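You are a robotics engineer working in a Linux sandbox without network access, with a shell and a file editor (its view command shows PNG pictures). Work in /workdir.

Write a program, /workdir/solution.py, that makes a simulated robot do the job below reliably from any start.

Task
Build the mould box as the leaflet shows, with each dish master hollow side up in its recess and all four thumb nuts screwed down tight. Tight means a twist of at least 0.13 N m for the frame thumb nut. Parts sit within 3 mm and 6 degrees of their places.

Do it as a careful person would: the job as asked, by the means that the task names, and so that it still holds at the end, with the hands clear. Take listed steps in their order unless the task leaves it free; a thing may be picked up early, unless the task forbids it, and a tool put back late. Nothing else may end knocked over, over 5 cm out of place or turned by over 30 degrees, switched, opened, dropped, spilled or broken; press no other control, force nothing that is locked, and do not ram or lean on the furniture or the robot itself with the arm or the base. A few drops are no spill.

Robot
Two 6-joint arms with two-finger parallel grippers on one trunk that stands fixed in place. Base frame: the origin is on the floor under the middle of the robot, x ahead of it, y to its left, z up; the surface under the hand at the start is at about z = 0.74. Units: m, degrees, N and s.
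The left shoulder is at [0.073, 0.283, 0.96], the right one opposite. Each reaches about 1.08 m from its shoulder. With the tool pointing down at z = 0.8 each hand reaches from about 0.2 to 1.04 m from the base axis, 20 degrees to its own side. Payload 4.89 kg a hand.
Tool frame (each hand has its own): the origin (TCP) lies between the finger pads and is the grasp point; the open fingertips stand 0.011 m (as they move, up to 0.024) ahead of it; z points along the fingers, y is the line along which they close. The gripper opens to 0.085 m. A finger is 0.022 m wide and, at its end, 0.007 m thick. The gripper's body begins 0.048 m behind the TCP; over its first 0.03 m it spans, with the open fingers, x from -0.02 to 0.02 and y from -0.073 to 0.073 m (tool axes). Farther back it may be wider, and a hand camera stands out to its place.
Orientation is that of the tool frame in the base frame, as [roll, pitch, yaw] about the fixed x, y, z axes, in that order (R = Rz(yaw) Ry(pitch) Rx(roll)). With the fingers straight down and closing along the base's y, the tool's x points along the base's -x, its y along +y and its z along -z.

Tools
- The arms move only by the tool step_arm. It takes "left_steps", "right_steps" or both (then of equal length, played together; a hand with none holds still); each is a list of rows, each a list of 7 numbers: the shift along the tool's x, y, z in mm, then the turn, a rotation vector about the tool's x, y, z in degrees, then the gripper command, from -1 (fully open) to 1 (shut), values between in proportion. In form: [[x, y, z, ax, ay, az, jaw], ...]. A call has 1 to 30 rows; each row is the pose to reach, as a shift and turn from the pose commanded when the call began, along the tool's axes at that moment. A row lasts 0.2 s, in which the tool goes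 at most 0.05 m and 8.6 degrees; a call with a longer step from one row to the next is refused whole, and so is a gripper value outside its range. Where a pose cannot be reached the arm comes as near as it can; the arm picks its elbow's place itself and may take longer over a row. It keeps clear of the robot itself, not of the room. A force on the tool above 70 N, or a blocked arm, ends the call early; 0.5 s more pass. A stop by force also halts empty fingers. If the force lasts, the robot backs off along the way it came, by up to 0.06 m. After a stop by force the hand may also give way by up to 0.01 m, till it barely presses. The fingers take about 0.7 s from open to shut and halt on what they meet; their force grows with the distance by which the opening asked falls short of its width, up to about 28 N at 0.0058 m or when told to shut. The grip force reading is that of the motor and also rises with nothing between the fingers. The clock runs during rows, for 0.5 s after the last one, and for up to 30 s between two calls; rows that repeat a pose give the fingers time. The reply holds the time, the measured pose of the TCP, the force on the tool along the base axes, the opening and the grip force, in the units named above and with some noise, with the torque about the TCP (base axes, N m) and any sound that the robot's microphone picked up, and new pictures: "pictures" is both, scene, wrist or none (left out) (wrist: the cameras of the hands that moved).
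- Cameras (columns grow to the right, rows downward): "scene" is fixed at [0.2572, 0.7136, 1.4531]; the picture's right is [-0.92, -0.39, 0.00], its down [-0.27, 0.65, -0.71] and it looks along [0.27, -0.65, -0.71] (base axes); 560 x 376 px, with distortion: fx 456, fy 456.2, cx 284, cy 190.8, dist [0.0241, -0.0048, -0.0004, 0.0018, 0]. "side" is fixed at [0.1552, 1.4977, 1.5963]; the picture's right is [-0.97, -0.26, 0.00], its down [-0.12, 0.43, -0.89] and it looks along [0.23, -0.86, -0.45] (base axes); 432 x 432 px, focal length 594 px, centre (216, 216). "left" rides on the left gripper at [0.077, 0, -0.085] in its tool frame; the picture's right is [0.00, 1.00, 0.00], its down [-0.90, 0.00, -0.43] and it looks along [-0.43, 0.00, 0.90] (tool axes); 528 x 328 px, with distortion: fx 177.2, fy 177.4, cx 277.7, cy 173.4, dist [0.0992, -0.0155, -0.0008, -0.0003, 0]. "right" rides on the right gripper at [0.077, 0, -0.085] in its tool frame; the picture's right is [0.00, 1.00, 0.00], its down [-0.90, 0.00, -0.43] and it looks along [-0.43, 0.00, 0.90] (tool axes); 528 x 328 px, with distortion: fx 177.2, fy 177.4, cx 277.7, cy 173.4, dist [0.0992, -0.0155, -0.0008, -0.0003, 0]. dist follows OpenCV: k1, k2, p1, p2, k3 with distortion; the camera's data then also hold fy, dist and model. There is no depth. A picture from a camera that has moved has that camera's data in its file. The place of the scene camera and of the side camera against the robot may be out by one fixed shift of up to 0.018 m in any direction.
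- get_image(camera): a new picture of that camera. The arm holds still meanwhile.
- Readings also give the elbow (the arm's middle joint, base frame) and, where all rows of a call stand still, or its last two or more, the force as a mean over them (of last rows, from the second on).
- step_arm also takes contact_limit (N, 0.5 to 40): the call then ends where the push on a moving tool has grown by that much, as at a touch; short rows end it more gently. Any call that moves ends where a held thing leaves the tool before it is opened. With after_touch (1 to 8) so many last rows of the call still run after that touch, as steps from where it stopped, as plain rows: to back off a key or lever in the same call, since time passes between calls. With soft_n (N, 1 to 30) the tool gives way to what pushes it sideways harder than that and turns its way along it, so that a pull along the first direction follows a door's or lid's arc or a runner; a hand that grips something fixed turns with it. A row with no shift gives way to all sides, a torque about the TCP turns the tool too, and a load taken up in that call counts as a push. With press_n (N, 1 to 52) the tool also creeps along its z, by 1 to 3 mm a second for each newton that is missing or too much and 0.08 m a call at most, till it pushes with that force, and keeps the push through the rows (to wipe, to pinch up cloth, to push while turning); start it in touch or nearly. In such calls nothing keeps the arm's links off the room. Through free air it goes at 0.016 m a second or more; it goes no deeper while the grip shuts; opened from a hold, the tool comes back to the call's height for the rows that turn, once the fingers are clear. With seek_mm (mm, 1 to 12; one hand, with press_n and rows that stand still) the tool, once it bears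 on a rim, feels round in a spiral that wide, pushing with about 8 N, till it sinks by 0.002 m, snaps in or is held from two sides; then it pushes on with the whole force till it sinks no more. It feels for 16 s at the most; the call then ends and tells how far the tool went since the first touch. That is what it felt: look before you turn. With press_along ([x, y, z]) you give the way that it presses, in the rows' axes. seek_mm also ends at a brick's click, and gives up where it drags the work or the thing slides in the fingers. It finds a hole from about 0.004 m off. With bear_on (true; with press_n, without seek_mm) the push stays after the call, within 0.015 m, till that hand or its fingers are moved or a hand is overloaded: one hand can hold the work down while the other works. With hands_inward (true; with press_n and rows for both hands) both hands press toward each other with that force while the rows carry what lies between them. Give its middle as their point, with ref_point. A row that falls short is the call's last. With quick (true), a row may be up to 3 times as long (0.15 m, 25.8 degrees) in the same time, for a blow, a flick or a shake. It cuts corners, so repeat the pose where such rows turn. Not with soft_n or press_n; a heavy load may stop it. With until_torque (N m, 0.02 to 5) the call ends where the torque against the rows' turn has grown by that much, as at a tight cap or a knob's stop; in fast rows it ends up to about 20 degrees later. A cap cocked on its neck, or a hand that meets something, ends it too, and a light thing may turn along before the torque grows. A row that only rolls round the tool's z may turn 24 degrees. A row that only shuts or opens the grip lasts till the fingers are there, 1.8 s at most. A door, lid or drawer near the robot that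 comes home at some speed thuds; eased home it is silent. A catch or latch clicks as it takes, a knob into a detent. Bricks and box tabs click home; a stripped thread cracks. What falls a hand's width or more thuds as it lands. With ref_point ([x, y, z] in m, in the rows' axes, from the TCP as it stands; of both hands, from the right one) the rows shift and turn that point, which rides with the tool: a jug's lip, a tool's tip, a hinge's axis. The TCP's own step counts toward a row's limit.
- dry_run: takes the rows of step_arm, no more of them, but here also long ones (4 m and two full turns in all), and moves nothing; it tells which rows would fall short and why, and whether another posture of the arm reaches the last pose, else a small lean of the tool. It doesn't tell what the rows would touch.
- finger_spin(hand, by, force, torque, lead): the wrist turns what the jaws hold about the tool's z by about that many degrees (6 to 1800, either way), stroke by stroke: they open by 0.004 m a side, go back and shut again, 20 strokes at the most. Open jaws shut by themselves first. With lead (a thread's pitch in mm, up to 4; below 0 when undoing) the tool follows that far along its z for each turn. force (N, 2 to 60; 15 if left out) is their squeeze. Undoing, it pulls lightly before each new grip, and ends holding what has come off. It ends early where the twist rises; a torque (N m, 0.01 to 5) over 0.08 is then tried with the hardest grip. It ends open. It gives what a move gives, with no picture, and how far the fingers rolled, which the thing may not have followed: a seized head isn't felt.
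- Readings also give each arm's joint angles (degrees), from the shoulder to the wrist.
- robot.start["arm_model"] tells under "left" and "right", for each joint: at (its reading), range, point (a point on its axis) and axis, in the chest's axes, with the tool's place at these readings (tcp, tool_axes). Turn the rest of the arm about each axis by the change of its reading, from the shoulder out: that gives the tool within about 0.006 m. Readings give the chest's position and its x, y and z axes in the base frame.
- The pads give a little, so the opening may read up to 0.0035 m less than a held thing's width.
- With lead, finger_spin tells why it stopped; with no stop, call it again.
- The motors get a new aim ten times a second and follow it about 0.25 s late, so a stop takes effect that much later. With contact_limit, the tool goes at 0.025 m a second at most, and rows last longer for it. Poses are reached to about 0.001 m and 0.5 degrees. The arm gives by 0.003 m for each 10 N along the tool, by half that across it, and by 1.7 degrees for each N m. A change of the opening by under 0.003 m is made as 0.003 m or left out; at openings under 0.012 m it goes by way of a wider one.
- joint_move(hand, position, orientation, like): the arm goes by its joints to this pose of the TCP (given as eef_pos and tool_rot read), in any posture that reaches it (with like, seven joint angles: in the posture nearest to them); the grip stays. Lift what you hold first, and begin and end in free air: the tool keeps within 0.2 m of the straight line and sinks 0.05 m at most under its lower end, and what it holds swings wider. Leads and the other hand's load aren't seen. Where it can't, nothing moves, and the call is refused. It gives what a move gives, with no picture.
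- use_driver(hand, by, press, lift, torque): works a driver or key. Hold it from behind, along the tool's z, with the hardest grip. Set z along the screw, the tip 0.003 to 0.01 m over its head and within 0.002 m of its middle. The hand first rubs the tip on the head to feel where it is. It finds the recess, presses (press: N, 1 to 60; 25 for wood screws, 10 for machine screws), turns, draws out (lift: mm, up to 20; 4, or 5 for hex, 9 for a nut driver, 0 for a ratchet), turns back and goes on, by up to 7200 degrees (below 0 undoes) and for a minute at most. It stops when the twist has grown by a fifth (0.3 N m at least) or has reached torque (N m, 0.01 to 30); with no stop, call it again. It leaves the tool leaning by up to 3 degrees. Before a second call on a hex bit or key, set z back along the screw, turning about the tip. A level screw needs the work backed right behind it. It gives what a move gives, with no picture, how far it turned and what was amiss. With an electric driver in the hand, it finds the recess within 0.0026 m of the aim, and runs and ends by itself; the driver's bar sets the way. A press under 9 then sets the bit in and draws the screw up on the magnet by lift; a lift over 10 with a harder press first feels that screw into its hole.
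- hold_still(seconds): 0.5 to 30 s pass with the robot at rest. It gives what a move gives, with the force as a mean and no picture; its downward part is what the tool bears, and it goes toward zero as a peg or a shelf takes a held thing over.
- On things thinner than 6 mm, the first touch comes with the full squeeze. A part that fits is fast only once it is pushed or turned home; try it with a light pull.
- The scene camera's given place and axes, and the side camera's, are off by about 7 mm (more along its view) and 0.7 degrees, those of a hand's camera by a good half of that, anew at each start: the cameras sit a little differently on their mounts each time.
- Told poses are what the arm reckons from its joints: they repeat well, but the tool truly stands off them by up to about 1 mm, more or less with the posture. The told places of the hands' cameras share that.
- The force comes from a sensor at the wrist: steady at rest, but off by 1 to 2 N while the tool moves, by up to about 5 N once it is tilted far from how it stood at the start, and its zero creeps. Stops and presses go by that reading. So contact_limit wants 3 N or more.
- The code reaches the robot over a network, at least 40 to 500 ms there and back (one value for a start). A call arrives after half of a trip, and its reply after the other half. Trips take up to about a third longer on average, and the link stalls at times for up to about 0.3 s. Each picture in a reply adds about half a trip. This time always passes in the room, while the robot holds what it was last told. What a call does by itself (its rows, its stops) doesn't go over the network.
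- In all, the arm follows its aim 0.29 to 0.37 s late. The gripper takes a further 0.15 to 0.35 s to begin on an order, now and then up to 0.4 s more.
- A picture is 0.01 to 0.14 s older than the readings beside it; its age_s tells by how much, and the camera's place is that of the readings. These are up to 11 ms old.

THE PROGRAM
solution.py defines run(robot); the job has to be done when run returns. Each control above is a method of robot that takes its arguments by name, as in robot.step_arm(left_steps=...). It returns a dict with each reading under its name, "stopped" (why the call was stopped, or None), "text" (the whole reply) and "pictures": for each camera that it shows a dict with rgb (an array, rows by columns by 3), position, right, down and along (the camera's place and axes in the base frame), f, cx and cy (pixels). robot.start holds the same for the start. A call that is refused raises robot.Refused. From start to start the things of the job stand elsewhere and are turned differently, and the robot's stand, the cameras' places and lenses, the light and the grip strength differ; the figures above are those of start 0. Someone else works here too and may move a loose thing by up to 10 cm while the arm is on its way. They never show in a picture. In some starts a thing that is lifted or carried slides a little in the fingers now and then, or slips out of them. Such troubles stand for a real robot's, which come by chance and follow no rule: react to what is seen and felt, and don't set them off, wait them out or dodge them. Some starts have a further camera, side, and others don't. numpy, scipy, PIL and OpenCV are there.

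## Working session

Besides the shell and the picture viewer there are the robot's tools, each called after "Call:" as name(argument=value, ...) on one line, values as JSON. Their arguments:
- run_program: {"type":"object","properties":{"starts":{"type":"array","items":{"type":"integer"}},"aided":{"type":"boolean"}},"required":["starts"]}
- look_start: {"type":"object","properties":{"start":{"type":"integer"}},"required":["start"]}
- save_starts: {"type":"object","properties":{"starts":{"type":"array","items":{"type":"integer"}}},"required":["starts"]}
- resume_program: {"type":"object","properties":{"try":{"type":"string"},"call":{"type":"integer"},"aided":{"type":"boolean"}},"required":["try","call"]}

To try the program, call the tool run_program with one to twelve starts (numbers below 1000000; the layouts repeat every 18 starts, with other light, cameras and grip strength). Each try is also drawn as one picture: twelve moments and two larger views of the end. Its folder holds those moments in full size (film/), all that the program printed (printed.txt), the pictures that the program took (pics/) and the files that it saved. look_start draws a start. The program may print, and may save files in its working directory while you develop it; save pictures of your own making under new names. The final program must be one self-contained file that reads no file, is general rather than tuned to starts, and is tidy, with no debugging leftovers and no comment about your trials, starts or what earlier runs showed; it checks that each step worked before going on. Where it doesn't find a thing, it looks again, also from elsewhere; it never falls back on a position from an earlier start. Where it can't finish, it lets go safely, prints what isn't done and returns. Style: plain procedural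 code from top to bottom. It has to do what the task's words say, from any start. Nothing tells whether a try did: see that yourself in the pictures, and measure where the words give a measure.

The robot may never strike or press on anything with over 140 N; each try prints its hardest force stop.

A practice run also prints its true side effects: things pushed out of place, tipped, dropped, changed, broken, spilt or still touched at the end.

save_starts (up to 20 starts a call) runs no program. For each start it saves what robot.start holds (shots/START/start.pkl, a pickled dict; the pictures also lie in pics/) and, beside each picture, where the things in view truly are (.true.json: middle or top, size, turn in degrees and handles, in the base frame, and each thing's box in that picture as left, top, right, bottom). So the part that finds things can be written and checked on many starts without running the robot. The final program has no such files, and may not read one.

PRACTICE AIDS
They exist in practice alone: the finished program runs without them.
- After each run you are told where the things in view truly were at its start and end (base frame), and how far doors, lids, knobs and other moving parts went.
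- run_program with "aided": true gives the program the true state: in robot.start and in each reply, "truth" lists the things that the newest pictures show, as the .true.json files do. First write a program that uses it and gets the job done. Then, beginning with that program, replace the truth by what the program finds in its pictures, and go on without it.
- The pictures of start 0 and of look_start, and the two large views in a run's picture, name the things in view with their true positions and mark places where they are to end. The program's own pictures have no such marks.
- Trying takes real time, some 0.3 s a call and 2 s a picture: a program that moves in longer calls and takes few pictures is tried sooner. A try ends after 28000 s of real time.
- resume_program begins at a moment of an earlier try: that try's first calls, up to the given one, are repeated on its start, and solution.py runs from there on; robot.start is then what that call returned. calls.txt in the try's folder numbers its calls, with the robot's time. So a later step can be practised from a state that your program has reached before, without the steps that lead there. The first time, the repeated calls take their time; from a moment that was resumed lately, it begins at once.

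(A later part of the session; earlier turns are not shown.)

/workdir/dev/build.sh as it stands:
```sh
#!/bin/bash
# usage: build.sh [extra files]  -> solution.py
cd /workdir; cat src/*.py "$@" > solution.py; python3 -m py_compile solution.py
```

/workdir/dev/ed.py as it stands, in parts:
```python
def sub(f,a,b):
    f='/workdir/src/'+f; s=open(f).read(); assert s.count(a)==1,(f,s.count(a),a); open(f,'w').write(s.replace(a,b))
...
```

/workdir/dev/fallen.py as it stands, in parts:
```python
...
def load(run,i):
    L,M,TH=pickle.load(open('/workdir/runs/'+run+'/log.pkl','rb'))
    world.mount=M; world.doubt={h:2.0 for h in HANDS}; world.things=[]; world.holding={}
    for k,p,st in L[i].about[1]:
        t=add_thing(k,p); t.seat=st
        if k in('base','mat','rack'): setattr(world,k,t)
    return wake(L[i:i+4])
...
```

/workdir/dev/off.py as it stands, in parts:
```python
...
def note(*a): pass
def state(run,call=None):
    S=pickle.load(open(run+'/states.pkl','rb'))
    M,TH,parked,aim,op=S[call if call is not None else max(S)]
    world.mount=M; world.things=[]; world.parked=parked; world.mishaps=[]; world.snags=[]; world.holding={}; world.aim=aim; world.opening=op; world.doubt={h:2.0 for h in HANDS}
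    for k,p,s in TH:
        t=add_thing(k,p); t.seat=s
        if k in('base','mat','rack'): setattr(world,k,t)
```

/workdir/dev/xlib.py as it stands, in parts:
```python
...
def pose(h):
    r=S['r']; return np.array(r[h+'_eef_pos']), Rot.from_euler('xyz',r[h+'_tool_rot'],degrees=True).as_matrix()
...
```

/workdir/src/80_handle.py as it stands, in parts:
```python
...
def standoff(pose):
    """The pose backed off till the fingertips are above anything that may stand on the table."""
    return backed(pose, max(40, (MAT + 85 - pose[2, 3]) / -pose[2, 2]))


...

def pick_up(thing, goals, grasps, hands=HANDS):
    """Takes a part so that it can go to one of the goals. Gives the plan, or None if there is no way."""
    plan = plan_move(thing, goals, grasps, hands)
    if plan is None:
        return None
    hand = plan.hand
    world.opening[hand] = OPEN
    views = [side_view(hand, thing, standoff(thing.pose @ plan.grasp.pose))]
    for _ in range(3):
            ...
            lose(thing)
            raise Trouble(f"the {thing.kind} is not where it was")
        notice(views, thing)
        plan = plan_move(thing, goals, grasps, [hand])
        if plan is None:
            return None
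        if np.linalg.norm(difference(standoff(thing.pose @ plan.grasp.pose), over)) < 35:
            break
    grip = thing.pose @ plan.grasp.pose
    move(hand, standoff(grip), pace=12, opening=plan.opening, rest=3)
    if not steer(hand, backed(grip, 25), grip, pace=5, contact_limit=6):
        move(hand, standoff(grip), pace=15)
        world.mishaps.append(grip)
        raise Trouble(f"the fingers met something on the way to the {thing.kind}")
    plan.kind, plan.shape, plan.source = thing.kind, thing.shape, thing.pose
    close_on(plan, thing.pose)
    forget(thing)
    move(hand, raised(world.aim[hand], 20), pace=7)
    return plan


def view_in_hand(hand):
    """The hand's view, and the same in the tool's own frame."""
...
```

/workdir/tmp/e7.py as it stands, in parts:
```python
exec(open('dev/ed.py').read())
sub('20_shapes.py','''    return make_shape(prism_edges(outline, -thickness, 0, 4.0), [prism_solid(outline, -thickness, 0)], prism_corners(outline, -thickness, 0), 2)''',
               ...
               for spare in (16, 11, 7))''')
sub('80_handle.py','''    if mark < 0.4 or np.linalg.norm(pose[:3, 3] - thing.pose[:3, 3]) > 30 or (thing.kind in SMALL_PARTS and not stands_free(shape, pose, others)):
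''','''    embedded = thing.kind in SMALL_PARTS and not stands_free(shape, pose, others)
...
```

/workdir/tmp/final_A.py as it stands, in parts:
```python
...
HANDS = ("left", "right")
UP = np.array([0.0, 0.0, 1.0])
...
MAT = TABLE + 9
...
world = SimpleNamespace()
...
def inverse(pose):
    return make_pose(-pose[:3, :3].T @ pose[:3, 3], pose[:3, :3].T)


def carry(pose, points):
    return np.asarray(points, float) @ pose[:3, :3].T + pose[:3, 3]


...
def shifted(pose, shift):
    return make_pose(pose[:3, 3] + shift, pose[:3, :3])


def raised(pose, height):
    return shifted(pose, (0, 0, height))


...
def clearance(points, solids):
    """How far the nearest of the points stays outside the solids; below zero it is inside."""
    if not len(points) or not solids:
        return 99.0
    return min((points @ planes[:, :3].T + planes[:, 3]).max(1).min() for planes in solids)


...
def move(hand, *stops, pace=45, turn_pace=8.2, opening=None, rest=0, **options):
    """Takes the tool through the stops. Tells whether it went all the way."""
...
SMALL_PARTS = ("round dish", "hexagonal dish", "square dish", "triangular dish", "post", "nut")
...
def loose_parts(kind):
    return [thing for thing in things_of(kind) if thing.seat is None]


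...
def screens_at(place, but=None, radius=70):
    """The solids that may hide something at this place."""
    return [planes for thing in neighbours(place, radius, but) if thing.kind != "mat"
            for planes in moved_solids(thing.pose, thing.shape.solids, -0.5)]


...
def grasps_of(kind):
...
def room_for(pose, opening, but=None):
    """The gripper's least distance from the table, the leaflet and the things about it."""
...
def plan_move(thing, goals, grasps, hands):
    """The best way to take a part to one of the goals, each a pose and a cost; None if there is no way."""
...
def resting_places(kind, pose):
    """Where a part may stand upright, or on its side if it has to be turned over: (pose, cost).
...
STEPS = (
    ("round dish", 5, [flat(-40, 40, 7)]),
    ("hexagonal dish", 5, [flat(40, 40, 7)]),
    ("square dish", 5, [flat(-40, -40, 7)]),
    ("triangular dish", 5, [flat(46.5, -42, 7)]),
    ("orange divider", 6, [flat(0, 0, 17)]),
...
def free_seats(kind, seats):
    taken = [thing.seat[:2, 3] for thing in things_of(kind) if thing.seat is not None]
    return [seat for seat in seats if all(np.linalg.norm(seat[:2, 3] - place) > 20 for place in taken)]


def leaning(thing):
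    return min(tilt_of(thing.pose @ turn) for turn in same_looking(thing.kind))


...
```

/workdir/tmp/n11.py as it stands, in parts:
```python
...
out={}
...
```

```bash
cd /workdir && cat tmp/n11.py; cat > tmp/e8.py <<'E'
exec(open('dev/ed.py').read())
sub('80_handle.py','''def pick_up(thing, goals, grasps, hands=HANDS):''','''def way_inward(thing, grasp):
    """Shifts that draw a small part from near the table's edge in over the mat, as low as the things about it allow."""
    inward = -90 - carry(inverse(world.mat.pose), thing.pose[:3, 3])[0]
    if thing.kind not in SMALL_PARTS or inward < 25:
        return []
    points, others = carry(thing.pose, thing.shape.edges[:, :3]), screens_at(thing.pose[:3, 3], thing, 180)
    for height, aside in product((33, 63), (0, 50, -50)):
        lift = (MAT + height - points[:, 2].min()) * UP
        shifts = np.linspace(lift, lift + world.mat.pose[:3, :3] @ (inward, aside, 0), 12)
        if all(clearance(points + shift, others) > 7 and room_for(shifted(thing.pose @ grasp.pose, shift), grasp.width, thing) > 7
               for shift in shifts[1:]):
            return shifts[[0, 0, -1]]
    return []


def pick_up(thing, goals, grasps, hands=HANDS):''')
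sub('80_handle.py','''    grip = thing.pose @ plan.grasp.pose
    move(hand, standoff(grip), pace=12''','''    grip, inward = thing.pose @ plan.grasp.pose, way_inward(thing, plan.grasp)
    move(hand, standoff(grip), pace=12''')
sub('80_handle.py','''    move(hand, raised(world.aim[hand], 20), pace=7)
    return plan''','''    move(hand, raised(world.aim[hand], 20), pace=7)
    if len(inward):
        move(hand, *(shifted(grip, shift) for shift in inward), pace=25)
        note("inward", plan, inward[-1])
    return plan''')
E
python3 tmp/e8.py; cat > tmp/q2.py <<'E'
exec(open('dev/off.py').read())
def in_reach(*a): return True
def use(h): pass
runs=sorted(glob.glob('runs/028_*')+glob.glob('runs/026_*')+glob.glob('runs/024_*'))
for run in runs[int(sys.argv[1])::2]:
    S=pickle.load(open(run+'/states.pkl','rb')); out=[]
    for l in open(run+'/notes.txt'):
        if ' STEP ' not in l: continue
        call=int(l.split()[1][1:]); kind=l.split('STEP ')[1].strip()
        if kind not in SMALL_PARTS or call not in S: continue
        state(run,call)
        if not loose_parts(kind): continue
        t=min(loose_parts(kind),key=awkwardness); x=carry(inverse(world.mat.pose),t.pose[:3,3])[0]
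        if x>-115 or t.pose[2,3]>800: continue
        seats=free_seats(kind,[s for s in STEPS if s[0]==kind][0][2])
        g=[g for g in grasps_of(kind) if g.straight or kind!='nut']
        p=leaning(t)<30 and plan_move(t,[(world.base.pose@s,0) for s in seats],g,HANDS) or plan_move(t,resting_places(kind,t.pose),grasps_of(kind),HANDS)
        if not p: out.append((kind[:4],'noplan')); continue
        t0=time.time(); w=way_inward(t,p.grasp)
        out.append('%s %d %s %.1fs'%(kind[:4],x,w[-1].round().astype(int) if len(w) else 'NONE',time.time()-t0))
    print(run[5:],out,flush=True)
E
(python3 tmp/q2.py 0 > tmp/o0.txt 2>&1 & python3 tmp/q2.py 1 > tmp/o1.txt 2>&1; wait); cut -c1-420 tmp/o0.txt tmp/o1.txt
```

```text
import sys
src=sys.argv[1]
exec(open('dev/off.py').read().replace('/workdir/src/','/workdir/'+src+'/'))
def in_reach(*a): return True
def use(h): pass
out={}
for run in sys.argv[2:]:
    S=pickle.load(open('runs/'+run+'/states.pkl','rb'))
    kinds={int(l.split()[1][1:]):' '.join(l.split()[3:]) for l in open('runs/'+run+'/notes.txt') if ' STEP ' in l}
    for call in sorted(S):
        state('runs/'+run,call); kind=kinds[call]
        seats=free_seats(kind,[s for k,e,ss in STEPS if k==kind for s in ss])
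        t=min(loose_parts(kind),key=awkwardness)
        if t.pose[2,3]>830: continue
        grasps=[g for g in grasps_of(kind) if g.straight or kind!='nut']
        p=leaning(t)<30 and plan_move(t,[(world.base.pose@s,0) for s in seats],grasps,HANDS); tag='seat'
        if not p: p=plan_move(t,resting_places(kind,t.pose),grasps_of(kind),HANDS); tag='relay'
        out[run,call,kind]=(tag,round(p.cost),round(lean_of(t.pose@p.grasp.pose)),round(lean_of(p.goal@p.grasp.pose))) if p else None
pickle.dump(out,open('tmp/plans_%s.pkl'%src.replace('/','_'),'wb'))
024_start10 ['roun -185 [96 -2 42] 0.0s']
024_start13 ['squa -187 [97  0 42] 0.0s', 'tria -123 [33  0 33] 0.1s', 'tria -123 [34  0 33] 0.1s', 'post -148 [59  0 33] 0.1s', 'post -188 [99  0 42] 0.0s', 'nut -187 [98  0 41] 0.0s']
026_start21 ['roun -155 [65  0 33] 0.0s', 'tria -117 [28  0 33] 0.0s', 'post -165 [76  0 33] 0.1s', 'post -167 [78  0 33] 0.0s', 'post -119 [29  0 33] 0.0s', 'nut -122 [32  0 32] 0.0s', 'nut -136 [46  0 32] 0.1s']
026_start28 ['roun -184 [95 -2 43] 0.0s', 'hexa -185 [97 48 41] 0.0s', 'post -158 [69 -2 33] 0.0s']
028_start18 ['roun -157 [67 -1 33] 0.0s', 'tria -199 [109  -1  42] 0.0s', 'post -165 [76 -1 33] 0.0s', 'post -122 [33  0 33] 0.0s', 'post -187 [97 -1 42] 0.0s', 'nut -155 [65 -1 32] 0.1s', 'nut -127 [37  0 41] 0.0s']
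028_start20 ['roun -148 [59  0 33] 0.0s', 'tria -185 [96  0 42] 0.0s', 'post -166 [ 77 -50  33] 0.1s', 'post -168 [78  0 33] 0.1s', 'nut -129 [39  0 32] 0.1s', 'nut -129 [40  0 32] 0.1s', 'nut -132 [42  0 32] 0.1s']
028_start24 ['roun -184 [95  1 42] 0.0s', 'roun -116 [27  0 33] 0.1s', 'hexa -115 [25  0 34] 0.0s', 'tria -179 [90  1 43] 0.0s', 'post -193 [103   1  42] 0.0s', 'post -198 [108   1  42] 0.0s', 'post -130 [41  0 33] 0.0s', 'nut -129 [40  0 32] 0.1s', 'nut -185 [96  1 40] 0.0s', 'nut -129 [40  0 32] 0.1s', 'nut -122 [32  0 31] 0.0s', 'nut -130 [40  0 32] 0.1s']
028_start32 ['roun -161 [71  0 33] 0.0s', 'hexa -177 [88  0 43] 0.1s', 'squa -153 [63  0 43] 0.0s', 'post -192 [102  -1  42] 0.1s', 'post -189 [100  -1  43] 0.0s', 'nut -177 [88  0 42] 0.1s', 'nut -129 [39  0 32] 0.1s']
028_start34 ['roun -138 [49  0 33] 0.0s', 'hexa -176 [86 49 42] 0.0s', 'squa -166 [77  0 33] 0.0s', 'post -165 [76  0 33] 0.0s']
024_start12 ['squa -166 [ 74 -53  33] 0.1s', 'tria -135 [47 48 33] 0.0s', 'nut -168 [78 -3 32] 0.0s']
024_start9 ['hexa -181 [91  0 43] 0.0s', 'squa -155 [65  0 34] 0.0s', 'post -145 [56  0 33] 0.1s', 'post -133 [43  0 33] 0.0s', 'nut -155 [66  0 32] 0.1s', 'nut -130 [41  0 32] 0.1s', 'nut -177 [88  0 42] 0.0s', 'nut -130 [40  0 32] 0.2s']
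026_start25 ['roun -123 [33 -3 33] 0.0s', 'hexa -168 [79 -7 63] 0.1s', 'squa -164 [75 -7 42] 0.0s', 'tria -165 [75 -7 33] 0.0s', 'post -167 [77 -7 33] 0.1s', 'post -138 [48 -4 33] 0.1s']
026_start29 ['roun -174 [85  0 42] 0.0s', 'hexa -186 [96  0 72] 0.0s', 'squa -186 [96  0 43] 0.0s', 'squa -183 [94  0 42] 0.0s', 'squa -176 [87  0 42] 0.0s', 'post -166 [76  0 33] 0.0s', 'post -193 [104   0  42] 0.0s', 'post -211 [121   0  71] 0.3s', 'post -130 [41  0 33] 0.1s']
028_start19 ['roun -172 [82 -1 42] 0.0s', 'hexa -148 [58 -1 33] 0.0s', 'post -162 [72 -1 33] 0.0s', 'post -151 [62 -1 33] 0.0s', 'post -189 [99 -1 42] 0.0s', 'nut -148 [59 -1 32] 0.0s']
028_start23 ['hexa -161 [71 51 33] 0.1s', 'squa -177 [88  1 43] 0.0s', 'post -159 [70  1 33] 0.0s', 'post -192 [102   1  42] 0.0s', 'nut -184 [94  1 42] 0.0s', 'nut -146 [56  1 33] 0.0s']
028_start26 ['roun -179 [89 -7 42] 0.0s', 'hexa -152 [63 -5 33] 0.0s', 'squa -183 [93 -7 42] 0.0s', 'post -211 [125  41  42] 0.1s', 'post -130 [41 -3 33] 0.1s', 'nut -130 [40 -3 32] 0.1s', 'nut -121 [31 -2 32] 0.1s']
028_start33 ['roun -173 [84 -2 42] 0.0s', 'hexa -183 [94 -2 42] 0.0s', 'tria -177 [87 -2 42] 0.0s', 'post -163 [74 -2 33] 0.0s', 'post -195 [106  -3  42] 0.0s', 'nut -154 [65 -2 32] 0.0s', 'nut -120 [30 -1 32] 0.0s', 'nut -121 [31 -1 32] 0.0s', 'nut -130 [40 -1 32] 0.1s']
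028_start35 ['hexa -164 [74 51 33] 0.1s', 'squa -187 [97  1 44] 0.0s', 'squa -149 [59  1 42] 0.0s', 'squa -149 [59  1 42] 0.0s', 'squa -130 [40  0 33] 0.1s', 'post -164 [75  1 33] 0.0s', 'nut -155 [65  1 32] 0.0s', 'nut -129 [39  0 32] 0.1s', 'nut -180 [90  1 41] 0.0s']
```

```bash
cd /workdir; python3 dev/final.py && dev/build.sh dev/log.py
```

```text
1814 lines, longest 140 over 150: 0
```

Call:
run_program(starts=[54,55,56,57,58,59,60,61,62,63,64,65], aided=false)

```text
start 54: the program ran to its end; ended at 2381 s after 879 calls; force stops 0; side effects: none; picture: runs/032_start54/film.png
truly, at the start (base frame, m): mould box base middle [0.674, 0.005, 0.792], turned -91.0 degrees; round dish master middle [0.468, 0.208, 0.761], turned 150.0 degrees; hexagonal dish master middle [0.512, -0.094, 0.761], turned -160.0 degrees; square dish master middle [0.547, 0.379, 0.761], turned -175.0 degrees; triangular dish master middle [0.434, 0.3, 0.756], turned -171.0 degrees; orange divider middle [0.488, -0.278, 0.773], turned -91.0 degrees; teal divider middle [0.54, -0.279, 0.773], turned -91.0 degrees; grooved corner post middle [0.497, -0.158, 0.776], turned 152.0 degrees; grooved corner post middle [0.664, -0.134, 0.776], turned 40.0 degrees; grooved corner post middle [0.431, -0.239, 0.767], turned -67.0 degrees; grooved corner post middle [0.452, -0.293, 0.776], turned 89.0 degrees; wall panel middle [0.592, -0.279, 0.775], turned -91.0 degrees; wall panel middle [0.644, -0.28, 0.775], turned -91.0 degrees; wall panel middle [0.696, -0.281, 0.775], turned -91.0 degrees; wall panel middle [0.748, -0.281, 0.775], turned -91.0 degrees; top frame middle [0.686, 0.275, 0.765], turned -91.0 degrees
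truly, at the end (base frame, m): mould box base middle [0.673, 0.006, 0.792], turned -91.0 degrees; round dish master middle [0.713, 0.045, 0.778], turned 143.0 degrees; hexagonal dish master middle [0.713, -0.035, 0.778], turned 149.0 degrees; square dish master middle [0.634, 0.047, 0.778], turned 180.0 degrees; triangular dish master middle [0.636, -0.044, 0.778], turned 149.0 degrees; orange divider middle [0.673, 0.006, 0.788], turned -90.0 degrees; teal divider middle [0.673, 0.006, 0.788], turned 179.0 degrees; grooved corner post middle [0.587, -0.078, 0.794], turned 179.0 degrees; grooved corner post middle [0.759, 0.09, 0.794], turned -1.0 degrees; grooved corner post middle [0.757, -0.08, 0.794], turned -91.0 degrees; grooved corner post middle [0.589, 0.092, 0.794], turned 89.0 degrees; wall panel middle [0.672, -0.079, 0.796], turned 179.0 degrees; wall panel middle [0.675, 0.091, 0.796], turned 179.0 degrees; wall panel middle [0.758, 0.005, 0.796], turned -91.0 degrees; wall panel middle [0.588, 0.008, 0.796], turned -91.0 degrees; top frame middle [0.674, 0.005, 0.825], turned -91.0 degrees
The mould box is built.

start 55: the program ran to its end; ended at 1807 s after 848 calls; force stops 0; side effects: none; picture: runs/032_start55/film.png
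truly, at the start (base frame, m): mould box base middle [0.719, -0.152, 0.792], turned -92.0 degrees; round dish master middle [0.463, 0.175, 0.76], turned 132.0 degrees; hexagonal dish master middle [0.485, 0.027, 0.761], turned -99.0 degrees; square dish master middle [0.547, 0.26, 0.761], turned 68.0 degrees; triangular dish master middle [0.544, 0.103, 0.761], turned -138.0 degrees; orange divider middle [0.498, -0.378, 0.773], turned -91.0 degrees; teal divider middle [0.55, -0.378, 0.773], turned -91.0 degrees; grooved corner post middle [0.482, -0.03, 0.776], turned 114.0 degrees; grooved corner post middle [0.618, -0.011, 0.776], turned -179.0 degrees; grooved corner post middle [0.439, -0.38, 0.767], turned -70.0 degrees; grooved corner post middle [0.467, -0.278, 0.776], turned -122.0 degrees; wall panel middle [0.602, -0.379, 0.775], turned -91.0 degrees; wall panel middle [0.654, -0.38, 0.775], turned -91.0 degrees; wall panel middle [0.706, -0.381, 0.775], turned -91.0 degrees; wall panel middle [0.758, -0.382, 0.775], turned -91.0 degrees; top frame middle [0.698, 0.174, 0.765], turned -91.0 degrees
truly, at the end (base frame, m): mould box base middle [0.718, -0.152, 0.792], turned -92.0 degrees; round dish master middle [0.759, -0.114, 0.778], turned 146.0 degrees; hexagonal dish master middle [0.756, -0.193, 0.778], turned -153.0 degrees; square dish master middle [0.679, -0.111, 0.778], turned 87.0 degrees; triangular dish master middle [0.674, -0.189, 0.778], turned -93.0 degrees; orange divider middle [0.718, -0.152, 0.788], turned -92.0 degrees; teal divider middle [0.718, -0.152, 0.788], turned 177.0 degrees; grooved corner post middle [0.629, -0.233, 0.794], turned 87.0 degrees; grooved corner post middle [0.799, -0.24, 0.794], turned -92.0 degrees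; grooved corner post middle [0.806, -0.071, 0.794], turned -94.0 degrees; grooved corner post middle [0.637, -0.063, 0.794], turned -92.0 degrees; wall panel middle [0.715, -0.236, 0.796], turned 178.0 degrees; wall panel middle [0.721, -0.067, 0.796], turned 178.0 degrees; wall panel middle [0.803, -0.156, 0.796], turned -92.0 degrees; wall panel middle [0.634, -0.148, 0.796], turned -93.0 degrees; top frame middle [0.718, -0.151, 0.825], turned -92.0 degrees
The mould box is built.

start 56: the program ran to its end; ended at 2131 s after 853 calls; force stops 0; side effects: none; picture: runs/032_start56/film.png
truly, at the start (base frame, m): mould box base middle [0.647, -0.038, 0.792], turned -78.0 degrees; round dish master middle [0.415, 0.274, 0.761], turned 123.0 degrees; hexagonal dish master middle [0.462, 0.027, 0.761], turned 24.0 degrees; square dish master middle [0.451, 0.382, 0.757], turned -86.0 degrees; triangular dish master middle [0.372, 0.37, 0.754], turned 37.0 degrees; orange divider middle [0.434, -0.319, 0.773], turned -90.0 degrees; teal divider middle [0.486, -0.319, 0.773], turned -90.0 degrees; grooved corner post middle [0.395, -0.075, 0.776], turned -170.0 degrees; grooved corner post middle [0.488, 0.138, 0.776], turned 63.0 degrees; grooved corner post middle [0.488, -0.201, 0.776], turned -110.0 degrees; grooved corner post middle [0.397, -0.231, 0.776], turned 102.0 degrees; wall panel middle [0.538, -0.319, 0.775], turned -90.0 degrees; wall panel middle [0.59, -0.319, 0.775], turned -90.0 degrees; wall panel middle [0.642, -0.319, 0.775], turned -90.0 degrees; wall panel middle [0.694, -0.319, 0.775], turned -90.0 degrees; top frame middle [0.624, 0.236, 0.765], turned -90.0 degrees
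truly, at the end (base frame, m): mould box base middle [0.646, -0.037, 0.792], turned -78.0 degrees; round dish master middle [0.677, 0.011, 0.778], turned 109.0 degrees; hexagonal dish master middle [0.693, -0.067, 0.778], turned 42.0 degrees; square dish master middle [0.598, -0.006, 0.778], turned -78.0 degrees; triangular dish master middle [0.609, -0.096, 0.778], turned 42.0 degrees; orange divider middle [0.646, -0.036, 0.788], turned -78.0 degrees; teal divider middle [0.645, -0.037, 0.788], turned 12.0 degrees; grooved corner post middle [0.747, -0.102, 0.794], turned -168.0 degrees; grooved corner post middle [0.581, -0.138, 0.794], turned 102.0 degrees; grooved corner post middle [0.711, 0.064, 0.794], turned -78.0 degrees; grooved corner post middle [0.545, 0.029, 0.794], turned 102.0 degrees; wall panel middle [0.663, -0.12, 0.796], turned 12.0 degrees; wall panel middle [0.629, 0.046, 0.796], turned 12.0 degrees; wall panel middle [0.563, -0.054, 0.796], turned -78.0 degrees; wall panel middle [0.729, -0.019, 0.796], turned -78.0 degrees; top frame middle [0.647, -0.038, 0.825], turned -78.0 degrees
The mould box is built.

start 57: the program ran to its end; ended at 2009 s after 952 calls; force stops 0; side effects: none; picture: runs/032_start57/film.png
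truly, at the start (base frame, m): mould box base middle [0.673, 0.052, 0.792], turned -90.0 degrees; round dish master middle [0.468, 0.333, 0.761], turned 75.0 degrees; hexagonal dish master middle [0.567, -0.103, 0.761], turned 107.0 degrees; square dish master middle [0.511, 0.446, 0.761], turned 31.0 degrees; triangular dish master middle [0.509, 0.103, 0.761], turned -148.0 degrees; orange divider middle [0.489, -0.232, 0.773], turned -90.0 degrees; teal divider middle [0.541, -0.232, 0.773], turned -90.0 degrees; grooved corner post middle [0.455, 0.031, 0.776], turned 160.0 degrees; grooved corner post middle [0.452, -0.124, 0.776], turned 53.0 degrees; grooved corner post middle [0.775, -0.101, 0.776], turned 33.0 degrees; grooved corner post middle [0.5, -0.082, 0.776], turned -90.0 degrees; wall panel middle [0.593, -0.233, 0.775], turned -90.0 degrees; wall panel middle [0.645, -0.233, 0.775], turned -90.0 degrees; wall panel middle [0.697, -0.234, 0.775], turned -90.0 degrees; wall panel middle [0.749, -0.234, 0.775], turned -90.0 degrees; top frame middle [0.683, 0.322, 0.765], turned -90.0 degrees
truly, at the end (base frame, m): mould box base middle [0.672, 0.052, 0.792], turned -90.0 degrees; round dish master middle [0.712, 0.092, 0.778], turned 71.0 degrees; hexagonal dish master middle [0.712, 0.012, 0.778], turned 150.0 degrees; square dish master middle [0.632, 0.092, 0.778], turned -1.0 degrees; triangular dish master middle [0.63, 0.013, 0.778], turned -91.0 degrees; orange divider middle [0.672, 0.053, 0.788], turned -90.0 degrees; teal divider middle [0.672, 0.052, 0.788], turned 180.0 degrees; grooved corner post middle [0.587, 0.137, 0.794], turned 179.0 degrees; grooved corner post middle [0.586, -0.033, 0.794], turned 89.0 degrees; grooved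 corner post middle [0.756, -0.034, 0.794], turned 0.0 degrees; grooved corner post middle [0.757, 0.137, 0.794], turned -91.0 degrees; wall panel middle [0.671, -0.033, 0.796], turned 180.0 degrees; wall panel middle [0.587, 0.053, 0.796], turned -90.0 degrees; wall panel middle [0.757, 0.051, 0.796], turned -90.0 degrees; wall panel middle [0.672, 0.137, 0.796], turned 180.0 degrees; top frame middle [0.671, 0.052, 0.825], turned -90.0 degrees
Trying again: the nut has slipped out of the fingers.
The mould box is built.

start 58: the program ran to its end; ended at 2079 s after 856 calls; force stops 0; side effects: none; picture: runs/032_start58/film.png
truly, at the start (base frame, m): mould box base middle [0.617, 0.016, 0.792], turned -92.0 degrees; round dish master middle [0.458, 0.301, 0.761], turned -92.0 degrees; hexagonal dish master middle [0.425, 0.129, 0.761], turned -26.0 degrees; square dish master middle [0.427, 0.386, 0.761], turned -162.0 degrees; triangular dish master middle [0.423, 0.211, 0.761], turned 78.0 degrees; orange divider middle [0.427, -0.264, 0.773], turned -92.0 degrees; teal divider middle [0.479, -0.265, 0.773], turned -92.0 degrees; grooved corner post middle [0.447, 0.066, 0.776], turned -92.0 degrees; grooved corner post middle [0.636, -0.146, 0.776], turned -67.0 degrees; grooved corner post middle [0.397, 0.021, 0.776], turned -129.0 degrees; grooved corner post middle [0.439, -0.059, 0.776], turned -14.0 degrees; wall panel middle [0.531, -0.266, 0.775], turned -92.0 degrees; wall panel middle [0.583, -0.268, 0.775], turned -92.0 degrees; wall panel middle [0.635, -0.269, 0.775], turned -92.0 degrees; wall panel middle [0.687, -0.271, 0.775], turned -92.0 degrees; top frame middle [0.633, 0.286, 0.765], turned -92.0 degrees
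truly, at the end (base frame, m): mould box base middle [0.616, 0.017, 0.792], turned -92.0 degrees; round dish master middle [0.657, 0.056, 0.778], turned -97.0 degrees; hexagonal dish master middle [0.655, -0.023, 0.778], turned 28.0 degrees; square dish master middle [0.576, 0.058, 0.778], turned 178.0 degrees; triangular dish master middle [0.566, -0.031, 0.778], turned 28.0 degrees; orange divider middle [0.616, 0.017, 0.788], turned -92.0 degrees; teal divider middle [0.616, 0.017, 0.788], turned 178.0 degrees; grooved corner post middle [0.529, -0.065, 0.794], turned -92.0 degrees; grooved corner post middle [0.703, 0.1, 0.794], turned -92.0 degrees; grooved corner post middle [0.699, -0.07, 0.794], turned -91.0 degrees; grooved corner post middle [0.533, 0.104, 0.794], turned -1.0 degrees; wall panel middle [0.614, -0.067, 0.796], turned 179.0 degrees; wall panel middle [0.618, 0.102, 0.796], turned 178.0 degrees; wall panel middle [0.701, 0.015, 0.796], turned -92.0 degrees; wall panel middle [0.531, 0.019, 0.796], turned -91.0 degrees; top frame middle [0.617, 0.018, 0.825], turned -92.0 degrees
The mould box is built.

start 59: the program ran to its end; ended at 2359 s after 1056 calls; force stops 0; side effects: none; picture: runs/032_start59/film.png
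truly, at the start (base frame, m): mould box base middle [0.66, -0.101, 0.792], turned -86.0 degrees; round dish master middle [0.468, 0.318, 0.758], turned -24.0 degrees; hexagonal dish master middle [0.411, -0.178, 0.761], turned 106.0 degrees; square dish master middle [0.39, 0.271, 0.758], turned 0.0 degrees; triangular dish master middle [0.451, 0.111, 0.761], turned -60.0 degrees; orange divider middle [0.443, -0.38, 0.773], turned -90.0 degrees; teal divider middle [0.495, -0.379, 0.773], turned -90.0 degrees; grooved corner post middle [0.505, -0.207, 0.776], turned -18.0 degrees; grooved corner post middle [0.555, -0.272, 0.776], turned 178.0 degrees; grooved corner post middle [0.414, -0.377, 0.776], turned 94.0 degrees; grooved corner post middle [0.379, -0.03, 0.767], turned 172.0 degrees; wall panel middle [0.547, -0.379, 0.775], turned -90.0 degrees; wall panel middle [0.599, -0.379, 0.775], turned -90.0 degrees; wall panel middle [0.651, -0.378, 0.775], turned -90.0 degrees; wall panel middle [0.703, -0.378, 0.775], turned -90.0 degrees; top frame middle [0.629, 0.176, 0.765], turned -90.0 degrees
truly, at the end (base frame, m): mould box base middle [0.659, -0.1, 0.792], turned -86.0 degrees; round dish master middle [0.696, -0.057, 0.778], turned -63.0 degrees; hexagonal dish master middle [0.702, -0.136, 0.778], turned 94.0 degrees; square dish master middle [0.616, -0.063, 0.778], turned 5.0 degrees; triangular dish master middle [0.62, -0.143, 0.778], turned -87.0 degrees; orange divider middle [0.659, -0.1, 0.788], turned 94.0 degrees; teal divider middle [0.658, -0.1, 0.788], turned 5.0 degrees; grooved corner post middle [0.567, -0.022, 0.794], turned 5.0 degrees; grooved corner post middle [0.581, -0.191, 0.794], turned 94.0 degrees; grooved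 corner post middle [0.75, -0.178, 0.794], turned 94.0 degrees; grooved corner post middle [0.737, -0.009, 0.794], turned -175.0 degrees; wall panel middle [0.652, -0.015, 0.796], turned 5.0 degrees; wall panel middle [0.666, -0.185, 0.796], turned 5.0 degrees; wall panel middle [0.744, -0.094, 0.796], turned -85.0 degrees; wall panel middle [0.575, -0.107, 0.796], turned -85.0 degrees; top frame middle [0.659, -0.099, 0.825], turned -86.0 degrees
Trying again: the round dish is not where it was.
Trying again: the orange divider does not sit as it should.
Trying again: the orange divider does not go in.
The mould box is built.

start 60: the program ran to its end; ended at 2101 s after 1046 calls; force stops 0; side effects: none; picture: runs/032_start60/film.png
truly, at the start (base frame, m): mould box base middle [0.491, 0.053, 0.792], turned -176.0 degrees; round dish master middle [0.237, 0.446, 0.757], turned -152.0 degrees; hexagonal dish master middle [0.31, 0.177, 0.761], turned -75.0 degrees; square dish master middle [0.316, 0.245, 0.761], turned 61.0 degrees; triangular dish master middle [0.238, 0.211, 0.757], turned -4.0 degrees; orange divider middle [0.298, -0.229, 0.773], turned -90.0 degrees; teal divider middle [0.35, -0.228, 0.773], turned -90.0 degrees; grooved corner post middle [0.329, 0.118, 0.776], turned -113.0 degrees; grooved corner post middle [0.481, -0.118, 0.776], turned -85.0 degrees; grooved corner post middle [0.229, -0.256, 0.753], turned -176.0 degrees; grooved corner post middle [0.233, 0.037, 0.767], turned 10.0 degrees; wall panel middle [0.402, -0.228, 0.775], turned -90.0 degrees; wall panel middle [0.454, -0.227, 0.775], turned -90.0 degrees; wall panel middle [0.506, -0.227, 0.775], turned -90.0 degrees; wall panel middle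 [0.558, -0.227, 0.775], turned -90.0 degrees; top frame middle [0.484, 0.328, 0.765], turned -90.0 degrees
truly, at the end (base frame, m): mould box base middle [0.49, 0.054, 0.792], turned -176.0 degrees; round dish master middle [0.532, 0.017, 0.778], turned -145.0 degrees; hexagonal dish master middle [0.453, 0.012, 0.778], turned -116.0 degrees; square dish master middle [0.527, 0.096, 0.778], turned 94.0 degrees; triangular dish master middle [0.436, 0.098, 0.778], turned -57.0 degrees; orange divider middle [0.49, 0.054, 0.788], turned 4.0 degrees; teal divider middle [0.49, 0.054, 0.788], turned -86.0 degrees; grooved corner post middle [0.411, -0.036, 0.794], turned -86.0 degrees; grooved corner post middle [0.399, 0.133, 0.794], turned -86.0 degrees; grooved corner post middle [0.569, 0.144, 0.794], turned -176.0 degrees; grooved corner post middle [0.58, -0.025, 0.794], turned 4.0 degrees; wall panel middle [0.495, -0.031, 0.796], turned 4.0 degrees; wall panel middle [0.575, 0.059, 0.796], turned -86.0 degrees; wall panel middle [0.484, 0.138, 0.796], turned 4.0 degrees; wall panel middle [0.405, 0.048, 0.796], turned -86.0 degrees; top frame middle [0.49, 0.054, 0.825], turned -86.0 degrees
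Trying again: the grip missed the hexagonal dish.
Trying again: the hexagonal dish is not where it was.
The mould box is built.

start 61: the program ran to its end; ended at 2088 s after 1016 calls; force stops 0; side effects: none; picture: runs/032_start61/film.png
truly, at the start (base frame, m): mould box base middle [0.532, -0.092, 0.792], turned -95.0 degrees; round dish master middle [0.387, 0.254, 0.761], turned 78.0 degrees; hexagonal dish master middle [0.321, 0.033, 0.761], turned 125.0 degrees; square dish master middle [0.353, 0.336, 0.759], turned -172.0 degrees; triangular dish master middle [0.333, 0.121, 0.761], turned -97.0 degrees; orange divider middle [0.324, -0.359, 0.773], turned -95.0 degrees; teal divider middle [0.376, -0.364, 0.773], turned -95.0 degrees; grooved corner post middle [0.403, 0.029, 0.776], turned 102.0 degrees; grooved corner post middle [0.337, -0.135, 0.776], turned -50.0 degrees; grooved corner post middle [0.514, -0.251, 0.776], turned 124.0 degrees; grooved corner post middle [0.303, -0.187, 0.776], turned 98.0 degrees; wall panel middle [0.428, -0.369, 0.775], turned -95.0 degrees; wall panel middle [0.48, -0.374, 0.775], turned -95.0 degrees; wall panel middle [0.531, -0.379, 0.775], turned -95.0 degrees; wall panel middle [0.583, -0.383, 0.775], turned -95.0 degrees; top frame middle [0.565, 0.176, 0.765], turned -95.0 degrees
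truly, at the end (base frame, m): mould box base middle [0.531, -0.093, 0.792], turned -95.0 degrees; round dish master middle [0.575, -0.056, 0.778], turned 71.0 degrees; hexagonal dish master middle [0.568, -0.135, 0.778], turned 145.0 degrees; square dish master middle [0.495, -0.05, 0.778], turned 175.0 degrees; triangular dish master middle [0.486, -0.128, 0.778], turned -96.0 degrees; orange divider middle [0.531, -0.092, 0.788], turned -95.0 degrees; teal divider middle [0.532, -0.092, 0.788], turned -5.0 degrees; grooved corner post middle [0.455, 0.0, 0.794], turned 85.0 degrees; grooved corner post middle [0.623, -0.015, 0.794], turned -95.0 degrees; grooved corner post middle [0.439, -0.17, 0.794], turned 85.0 degrees; grooved corner post middle [0.608, -0.185, 0.794], turned 85.0 degrees; wall panel middle [0.524, -0.177, 0.796], turned 175.0 degrees; wall panel middle [0.539, -0.008, 0.796], turned 175.0 degrees; wall panel middle [0.447, -0.085, 0.796], turned -95.0 degrees; wall panel middle [0.615, -0.1, 0.796], turned -95.0 degrees; top frame middle [0.532, -0.092, 0.825], turned -95.0 degrees
Trying again: the hexagonal dish has slipped out of the fingers.
Trying again: the square dish has slipped out of the fingers.
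Trying again: the orange divider does not go in.
The mould box is built.

start 62: the program ran to its end; ended at 2165 s after 1030 calls; force stops 0; side effects: none; picture: runs/032_start62/film.png
truly, at the start (base frame, m): mould box base middle [0.682, -0.03, 0.792], turned -94.0 degrees; round dish master middle [0.479, 0.371, 0.758], turned 8.0 degrees; hexagonal dish master middle [0.477, -0.024, 0.761], turned 84.0 degrees; square dish master middle [0.47, 0.308, 0.757], turned -89.0 degrees; triangular dish master middle [0.537, 0.099, 0.761], turned 51.0 degrees; orange divider middle [0.479, -0.301, 0.773], turned -94.0 degrees; teal divider middle [0.531, -0.305, 0.773], turned -94.0 degrees; grooved corner post middle [0.504, -0.189, 0.776], turned 148.0 degrees; grooved corner post middle [0.431, 0.159, 0.753], turned 88.0 degrees; grooved corner post middle [0.554, -0.181, 0.776], turned -157.0 degrees; grooved corner post middle [0.701, -0.19, 0.776], turned 49.0 degrees; wall panel middle [0.582, -0.309, 0.775], turned -94.0 degrees; wall panel middle [0.634, -0.312, 0.775], turned -94.0 degrees; wall panel middle [0.686, -0.316, 0.775], turned -94.0 degrees; wall panel middle [0.738, -0.32, 0.775], turned -94.0 degrees; top frame middle [0.71, 0.238, 0.765], turned -94.0 degrees
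truly, at the end (base frame, m): mould box base middle [0.68, -0.03, 0.792], turned -94.0 degrees; round dish master middle [0.723, 0.007, 0.778], turned -15.0 degrees; hexagonal dish master middle [0.717, -0.072, 0.778], turned 86.0 degrees; square dish master middle [0.643, 0.013, 0.778], turned -94.0 degrees; triangular dish master middle [0.629, -0.076, 0.778], turned 26.0 degrees; orange divider middle [0.68, -0.03, 0.788], turned -94.0 degrees; teal divider middle [0.68, -0.03, 0.788], turned 176.0 degrees; grooved corner post middle [0.602, 0.061, 0.794], turned 176.0 degrees; grooved corner post middle [0.771, 0.049, 0.794], turned 86.0 degrees; grooved corner post middle [0.589, -0.109, 0.794], turned 175.0 degrees; grooved corner post middle [0.759, -0.121, 0.794], turned 86.0 degrees; wall panel middle [0.675, -0.115, 0.796], turned 176.0 degrees; wall panel middle [0.687, 0.055, 0.796], turned 176.0 degrees; wall panel middle [0.595, -0.024, 0.796], turned -94.0 degrees; wall panel middle [0.765, -0.036, 0.796], turned -94.0 degrees; top frame middle [0.681, -0.03, 0.825], turned -94.0 degrees
Trying again: the round dish has slipped out of the fingers.
Trying again: the teal divider does not go in.
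Trying again: the nut has slipped out of the fingers.
The mould box is built.

start 63: the program ran to its end; ended at 2119 s after 914 calls; force stops 0; side effects: none; picture: runs/032_start63/film.png
truly, at the start (base frame, m): mould box base middle [0.666, -0.084, 0.792], turned -90.0 degrees; round dish master middle [0.525, 0.216, 0.761], turned 67.0 degrees; hexagonal dish master middle [0.433, 0.252, 0.758], turned -87.0 degrees; square dish master middle [0.459, 0.311, 0.761], turned 99.0 degrees; triangular dish master middle [0.517, 0.086, 0.761], turned 56.0 degrees; orange divider middle [0.484, -0.369, 0.773], turned -90.0 degrees; teal divider middle [0.536, -0.369, 0.773], turned -90.0 degrees; grooved corner post middle [0.468, -0.05, 0.776], turned 20.0 degrees; grooved corner post middle [0.556, -0.249, 0.776], turned -179.0 degrees; grooved corner post middle [0.738, -0.226, 0.776], turned 116.0 degrees; grooved corner post middle [0.481, -0.172, 0.776], turned -113.0 degrees; wall panel middle [0.588, -0.369, 0.775], turned -90.0 degrees; wall panel middle [0.64, -0.369, 0.775], turned -90.0 degrees; wall panel middle [0.692, -0.369, 0.775], turned -90.0 degrees; wall panel middle [0.744, -0.369, 0.775], turned -90.0 degrees; top frame middle [0.674, 0.186, 0.765], turned -90.0 degrees
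truly, at the end (base frame, m): mould box base middle [0.665, -0.083, 0.792], turned -90.0 degrees; round dish master middle [0.705, -0.043, 0.778], turned 66.0 degrees; hexagonal dish master middle [0.705, -0.123, 0.778], turned -150.0 degrees; square dish master middle [0.625, -0.044, 0.778], turned 91.0 degrees; triangular dish master middle [0.617, -0.133, 0.778], turned 30.0 degrees; orange divider middle [0.665, -0.083, 0.788], turned -90.0 degrees; teal divider middle [0.665, -0.083, 0.788], turned 0.0 degrees; grooved corner post middle [0.75, -0.168, 0.794], turned 0.0 degrees; grooved corner post middle [0.581, -0.168, 0.794], turned 180.0 degrees; grooved corner post middle [0.75, 0.002, 0.794], turned 90.0 degrees; grooved corner post middle [0.58, 0.001, 0.794], turned -90.0 degrees; wall panel middle [0.666, 0.002, 0.796], turned 0.0 degrees; wall panel middle [0.666, -0.168, 0.796], turned 0.0 degrees; wall panel middle [0.581, -0.084, 0.796], turned -90.0 degrees; wall panel middle [0.75, -0.083, 0.796], turned 90.0 degrees; top frame middle [0.665, -0.083, 0.825], turned -90.0 degrees
Trying again: the grip missed the nut.
Trying again: the nut is not where it was.
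The mould box is built.

start 64: the program ran to its end; ended at 2186 s after 1055 calls; force stops 0; side effects: none; picture: runs/032_start64/film.png
truly, at the start (base frame, m): mould box base middle [0.517, -0.011, 0.792], turned -91.0 degrees; round dish master middle [0.281, 0.049, 0.757], turned 79.0 degrees; hexagonal dish master middle [0.278, -0.051, 0.757], turned 37.0 degrees; square dish master middle [0.375, 0.389, 0.761], turned -88.0 degrees; triangular dish master middle [0.384, 0.154, 0.761], turned 54.0 degrees; orange divider middle [0.328, -0.291, 0.773], turned -91.0 degrees; teal divider middle [0.38, -0.292, 0.773], turned -91.0 degrees; grooved corner post middle [0.379, 0.218, 0.776], turned -83.0 degrees; grooved corner post middle [0.309, 0.156, 0.776], turned 54.0 degrees; grooved corner post middle [0.458, -0.168, 0.776], turned -139.0 degrees; grooved corner post middle [0.376, -0.077, 0.776], turned 52.0 degrees; wall panel middle [0.432, -0.294, 0.775], turned -91.0 degrees; wall panel middle [0.484, -0.295, 0.775], turned -91.0 degrees; wall panel middle [0.536, -0.296, 0.775], turned -91.0 degrees; wall panel middle [0.588, -0.297, 0.775], turned -91.0 degrees; top frame middle [0.532, 0.259, 0.765], turned -91.0 degrees
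truly, at the end (base frame, m): mould box base middle [0.516, -0.01, 0.792], turned -91.0 degrees; round dish master middle [0.557, 0.029, 0.778], turned 97.0 degrees; hexagonal dish master middle [0.556, -0.051, 0.778], turned 29.0 degrees; square dish master middle [0.478, 0.031, 0.778], turned -91.0 degrees; triangular dish master middle [0.479, -0.059, 0.778], turned 149.0 degrees; orange divider middle [0.516, -0.01, 0.788], turned 89.0 degrees; teal divider middle [0.517, -0.01, 0.788], turned 179.0 degrees; grooved corner post middle [0.433, 0.077, 0.794], turned -91.0 degrees; grooved corner post middle [0.6, -0.097, 0.794], turned 88.0 degrees; grooved corner post middle [0.429, -0.093, 0.794], turned 180.0 degrees; grooved corner post middle [0.603, 0.073, 0.794], turned 87.0 degrees; wall panel middle [0.515, -0.094, 0.796], turned 179.0 degrees; wall panel middle [0.518, 0.075, 0.796], turned 179.0 degrees; wall panel middle [0.601, -0.012, 0.796], turned -91.0 degrees; wall panel middle [0.431, -0.008, 0.796], turned -91.0 degrees; top frame middle [0.516, -0.009, 0.825], turned -91.0 degrees
Trying again: the wall does not go in.
Trying again: the wall has slipped out of the fingers.
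Trying again: the grip missed the nut.
Trying again: the nut has slipped out of the fingers.
Trying again: the nut has slipped out of the fingers.
The mould box is built.

start 65: the program ran to its end; ended at 612 s after 307 calls; force stops 0; side effects: mb post3 on the floor; picture: runs/032_start65/film.png
truly, at the start (base frame, m): mould box base middle [0.681, -0.061, 0.792], turned -90.0 degrees; round dish master middle [0.455, 0.222, 0.76], turned 47.0 degrees; hexagonal dish master middle [0.443, 0.004, 0.757], turned -32.0 degrees; square dish master middle [0.446, 0.343, 0.757], turned -102.0 degrees; triangular dish master middle [0.517, 0.083, 0.761], turned 7.0 degrees; orange divider middle [0.498, -0.346, 0.773], turned -90.0 degrees; teal divider middle [0.55, -0.346, 0.773], turned -90.0 degrees; grooved corner post middle [0.417, -0.048, 0.753], turned -120.0 degrees; grooved corner post middle [0.522, 0.004, 0.776], turned 93.0 degrees; grooved corner post middle [0.433, -0.184, 0.767], turned -95.0 degrees; grooved corner post middle [0.462, -0.291, 0.776], turned -11.0 degrees; wall panel middle [0.602, -0.346, 0.775], turned -90.0 degrees; wall panel middle [0.654, -0.346, 0.775], turned -90.0 degrees; wall panel middle [0.706, -0.347, 0.775], turned -90.0 degrees; wall panel middle [0.758, -0.347, 0.775], turned -90.0 degrees; top frame middle [0.69, 0.209, 0.765], turned -90.0 degrees
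truly, at the end (base frame, m): mould box base middle [0.681, -0.061, 0.792], turned -90.0 degrees; round dish master middle [0.721, -0.022, 0.778], turned 42.0 degrees; hexagonal dish master middle [0.721, -0.101, 0.778], turned -90.0 degrees; square dish master middle [0.641, -0.021, 0.778], turned -90.0 degrees; triangular dish master middle [0.632, -0.111, 0.778], turned 29.0 degrees; orange divider middle [0.46, -0.368, 0.753], turned -91.0 degrees; teal divider middle [0.55, -0.346, 0.773], turned -90.0 degrees; grooved corner post middle [0.417, -0.048, 0.753], turned -120.0 degrees; grooved corner post middle [0.522, 0.004, 0.776], turned 93.0 degrees; grooved corner post middle [0.433, -0.184, 0.767], turned -95.0 degrees; grooved corner post middle [0.438, -0.236, 0.013], turned 165.0 degrees; wall panel middle [0.602, -0.346, 0.775], turned -90.0 degrees; wall panel middle [0.654, -0.346, 0.775], turned -90.0 degrees; wall panel middle [0.706, -0.347, 0.775], turned -90.0 degrees; wall panel middle [0.758, -0.347, 0.775], turned -90.0 degrees; top frame middle [0.69, 0.209, 0.765], turned -90.0 degrees
Trying again: the orange divider has slipped out of the fingers.
Trying again: the orange divider cannot be gripped where it lies.
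Trying again: the orange divider cannot be gripped where it lies.
Trying again: the orange divider cannot be gripped where it lies.
Trying again: the orange divider cannot be gripped where it lies.
Trying again: the orange divider cannot be gripped where it lies.
Trying again: the orange divider cannot be gripped where it lies.
Trying again: the orange divider cannot be gripped where it lies.
Trying again: the orange divider cannot be gripped where it lies.
Trying again: the orange divider cannot be gripped where it lies.
Trying again: the orange divider cannot be gripped where it lies.
Trying again: the orange divider cannot be gripped where it lies.
Trying again: the orange divider cannot be gripped where it lies.
Trying again: the orange divider cannot be gripped where it lies.
Stopped: the orange divider could not be built in. Not done: orange divider, teal divider, post, wall, frame, nut, tightening the nuts.
```

```bash
cd /workdir; grep -n "STEP orange" runs/032_start65/notes.txt | head -2; awk '/STEP orange/{f=1} f' runs/032_start65/notes.txt | head -24 | cut -c1-190
```

```text
55:  322 #180 STEP orange divider
65:  369 #210 STEP orange divider
  322 #180 STEP orange divider
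  333 #187   refit orange divider view 53 [ 498.4 -345.4  773.4] tilt 1 moved [-0.5  1.6 -0. ] 0.89
  342 #192   refit orange divider view 54 [ 498.4 -344.9  773.5] tilt 1 moved [0.  0.6 0.1] 0.85
  350 #200   gripped 55 [ 0.7 -0.  -0. ] seeming [ 0.3 -2.   0.6] 0.68
  352 #201 plan orange divider right cost 18 open 22 width 5.9 grip 29 heading 91 lean 1 -> heading 90 [681.4 -61.2 788.1]
  354 #202    stop: stopped in row 6 (right hand): the held thing left the tool; the commanded pose is now the measured one
  354 #202 TROUBLE the orange divider has slipped out of the fingers 
  359 #203     heard thud
  369 #210   ABOUT 56 [ 518.  -335.9  914.3]
  369 #210   FOUND orange divider (array([ 460.3, -369. ,  754.5]), 'tilt 110') 0.77
  369 #210 STEP orange divider
  369 #210 TROUBLE the orange divider cannot be gripped where it lies 
  389 #218   ABOUT 60 [ 460.3 -369.   754.5]
  389 #218   FOUND orange divider (array([ 460.2, -368.1,  754.3]), 'tilt 110') 0.81
  389 #218 STEP orange divider
  389 #218 TROUBLE the orange divider cannot be gripped where it lies 
  408 #226   ABOUT 64 [ 460.2 -368.1  754.3]
  408 #226   FOUND orange divider (array([ 460. , -368.1,  754.6]), 'tilt 109') 0.79
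  408 #226 STEP orange divider
  408 #226 TROUBLE the orange divider cannot be gripped where it lies 
  426 #234   ABOUT 68 [ 460.  -368.1  754.6]
  426 #234   FOUND orange divider (array([ 460.2, -368.1,  754.2]), 'tilt 110') 0.81
  426 #234 STEP orange divider
  426 #234 TROUBLE the orange divider cannot be gripped where it lies 
```

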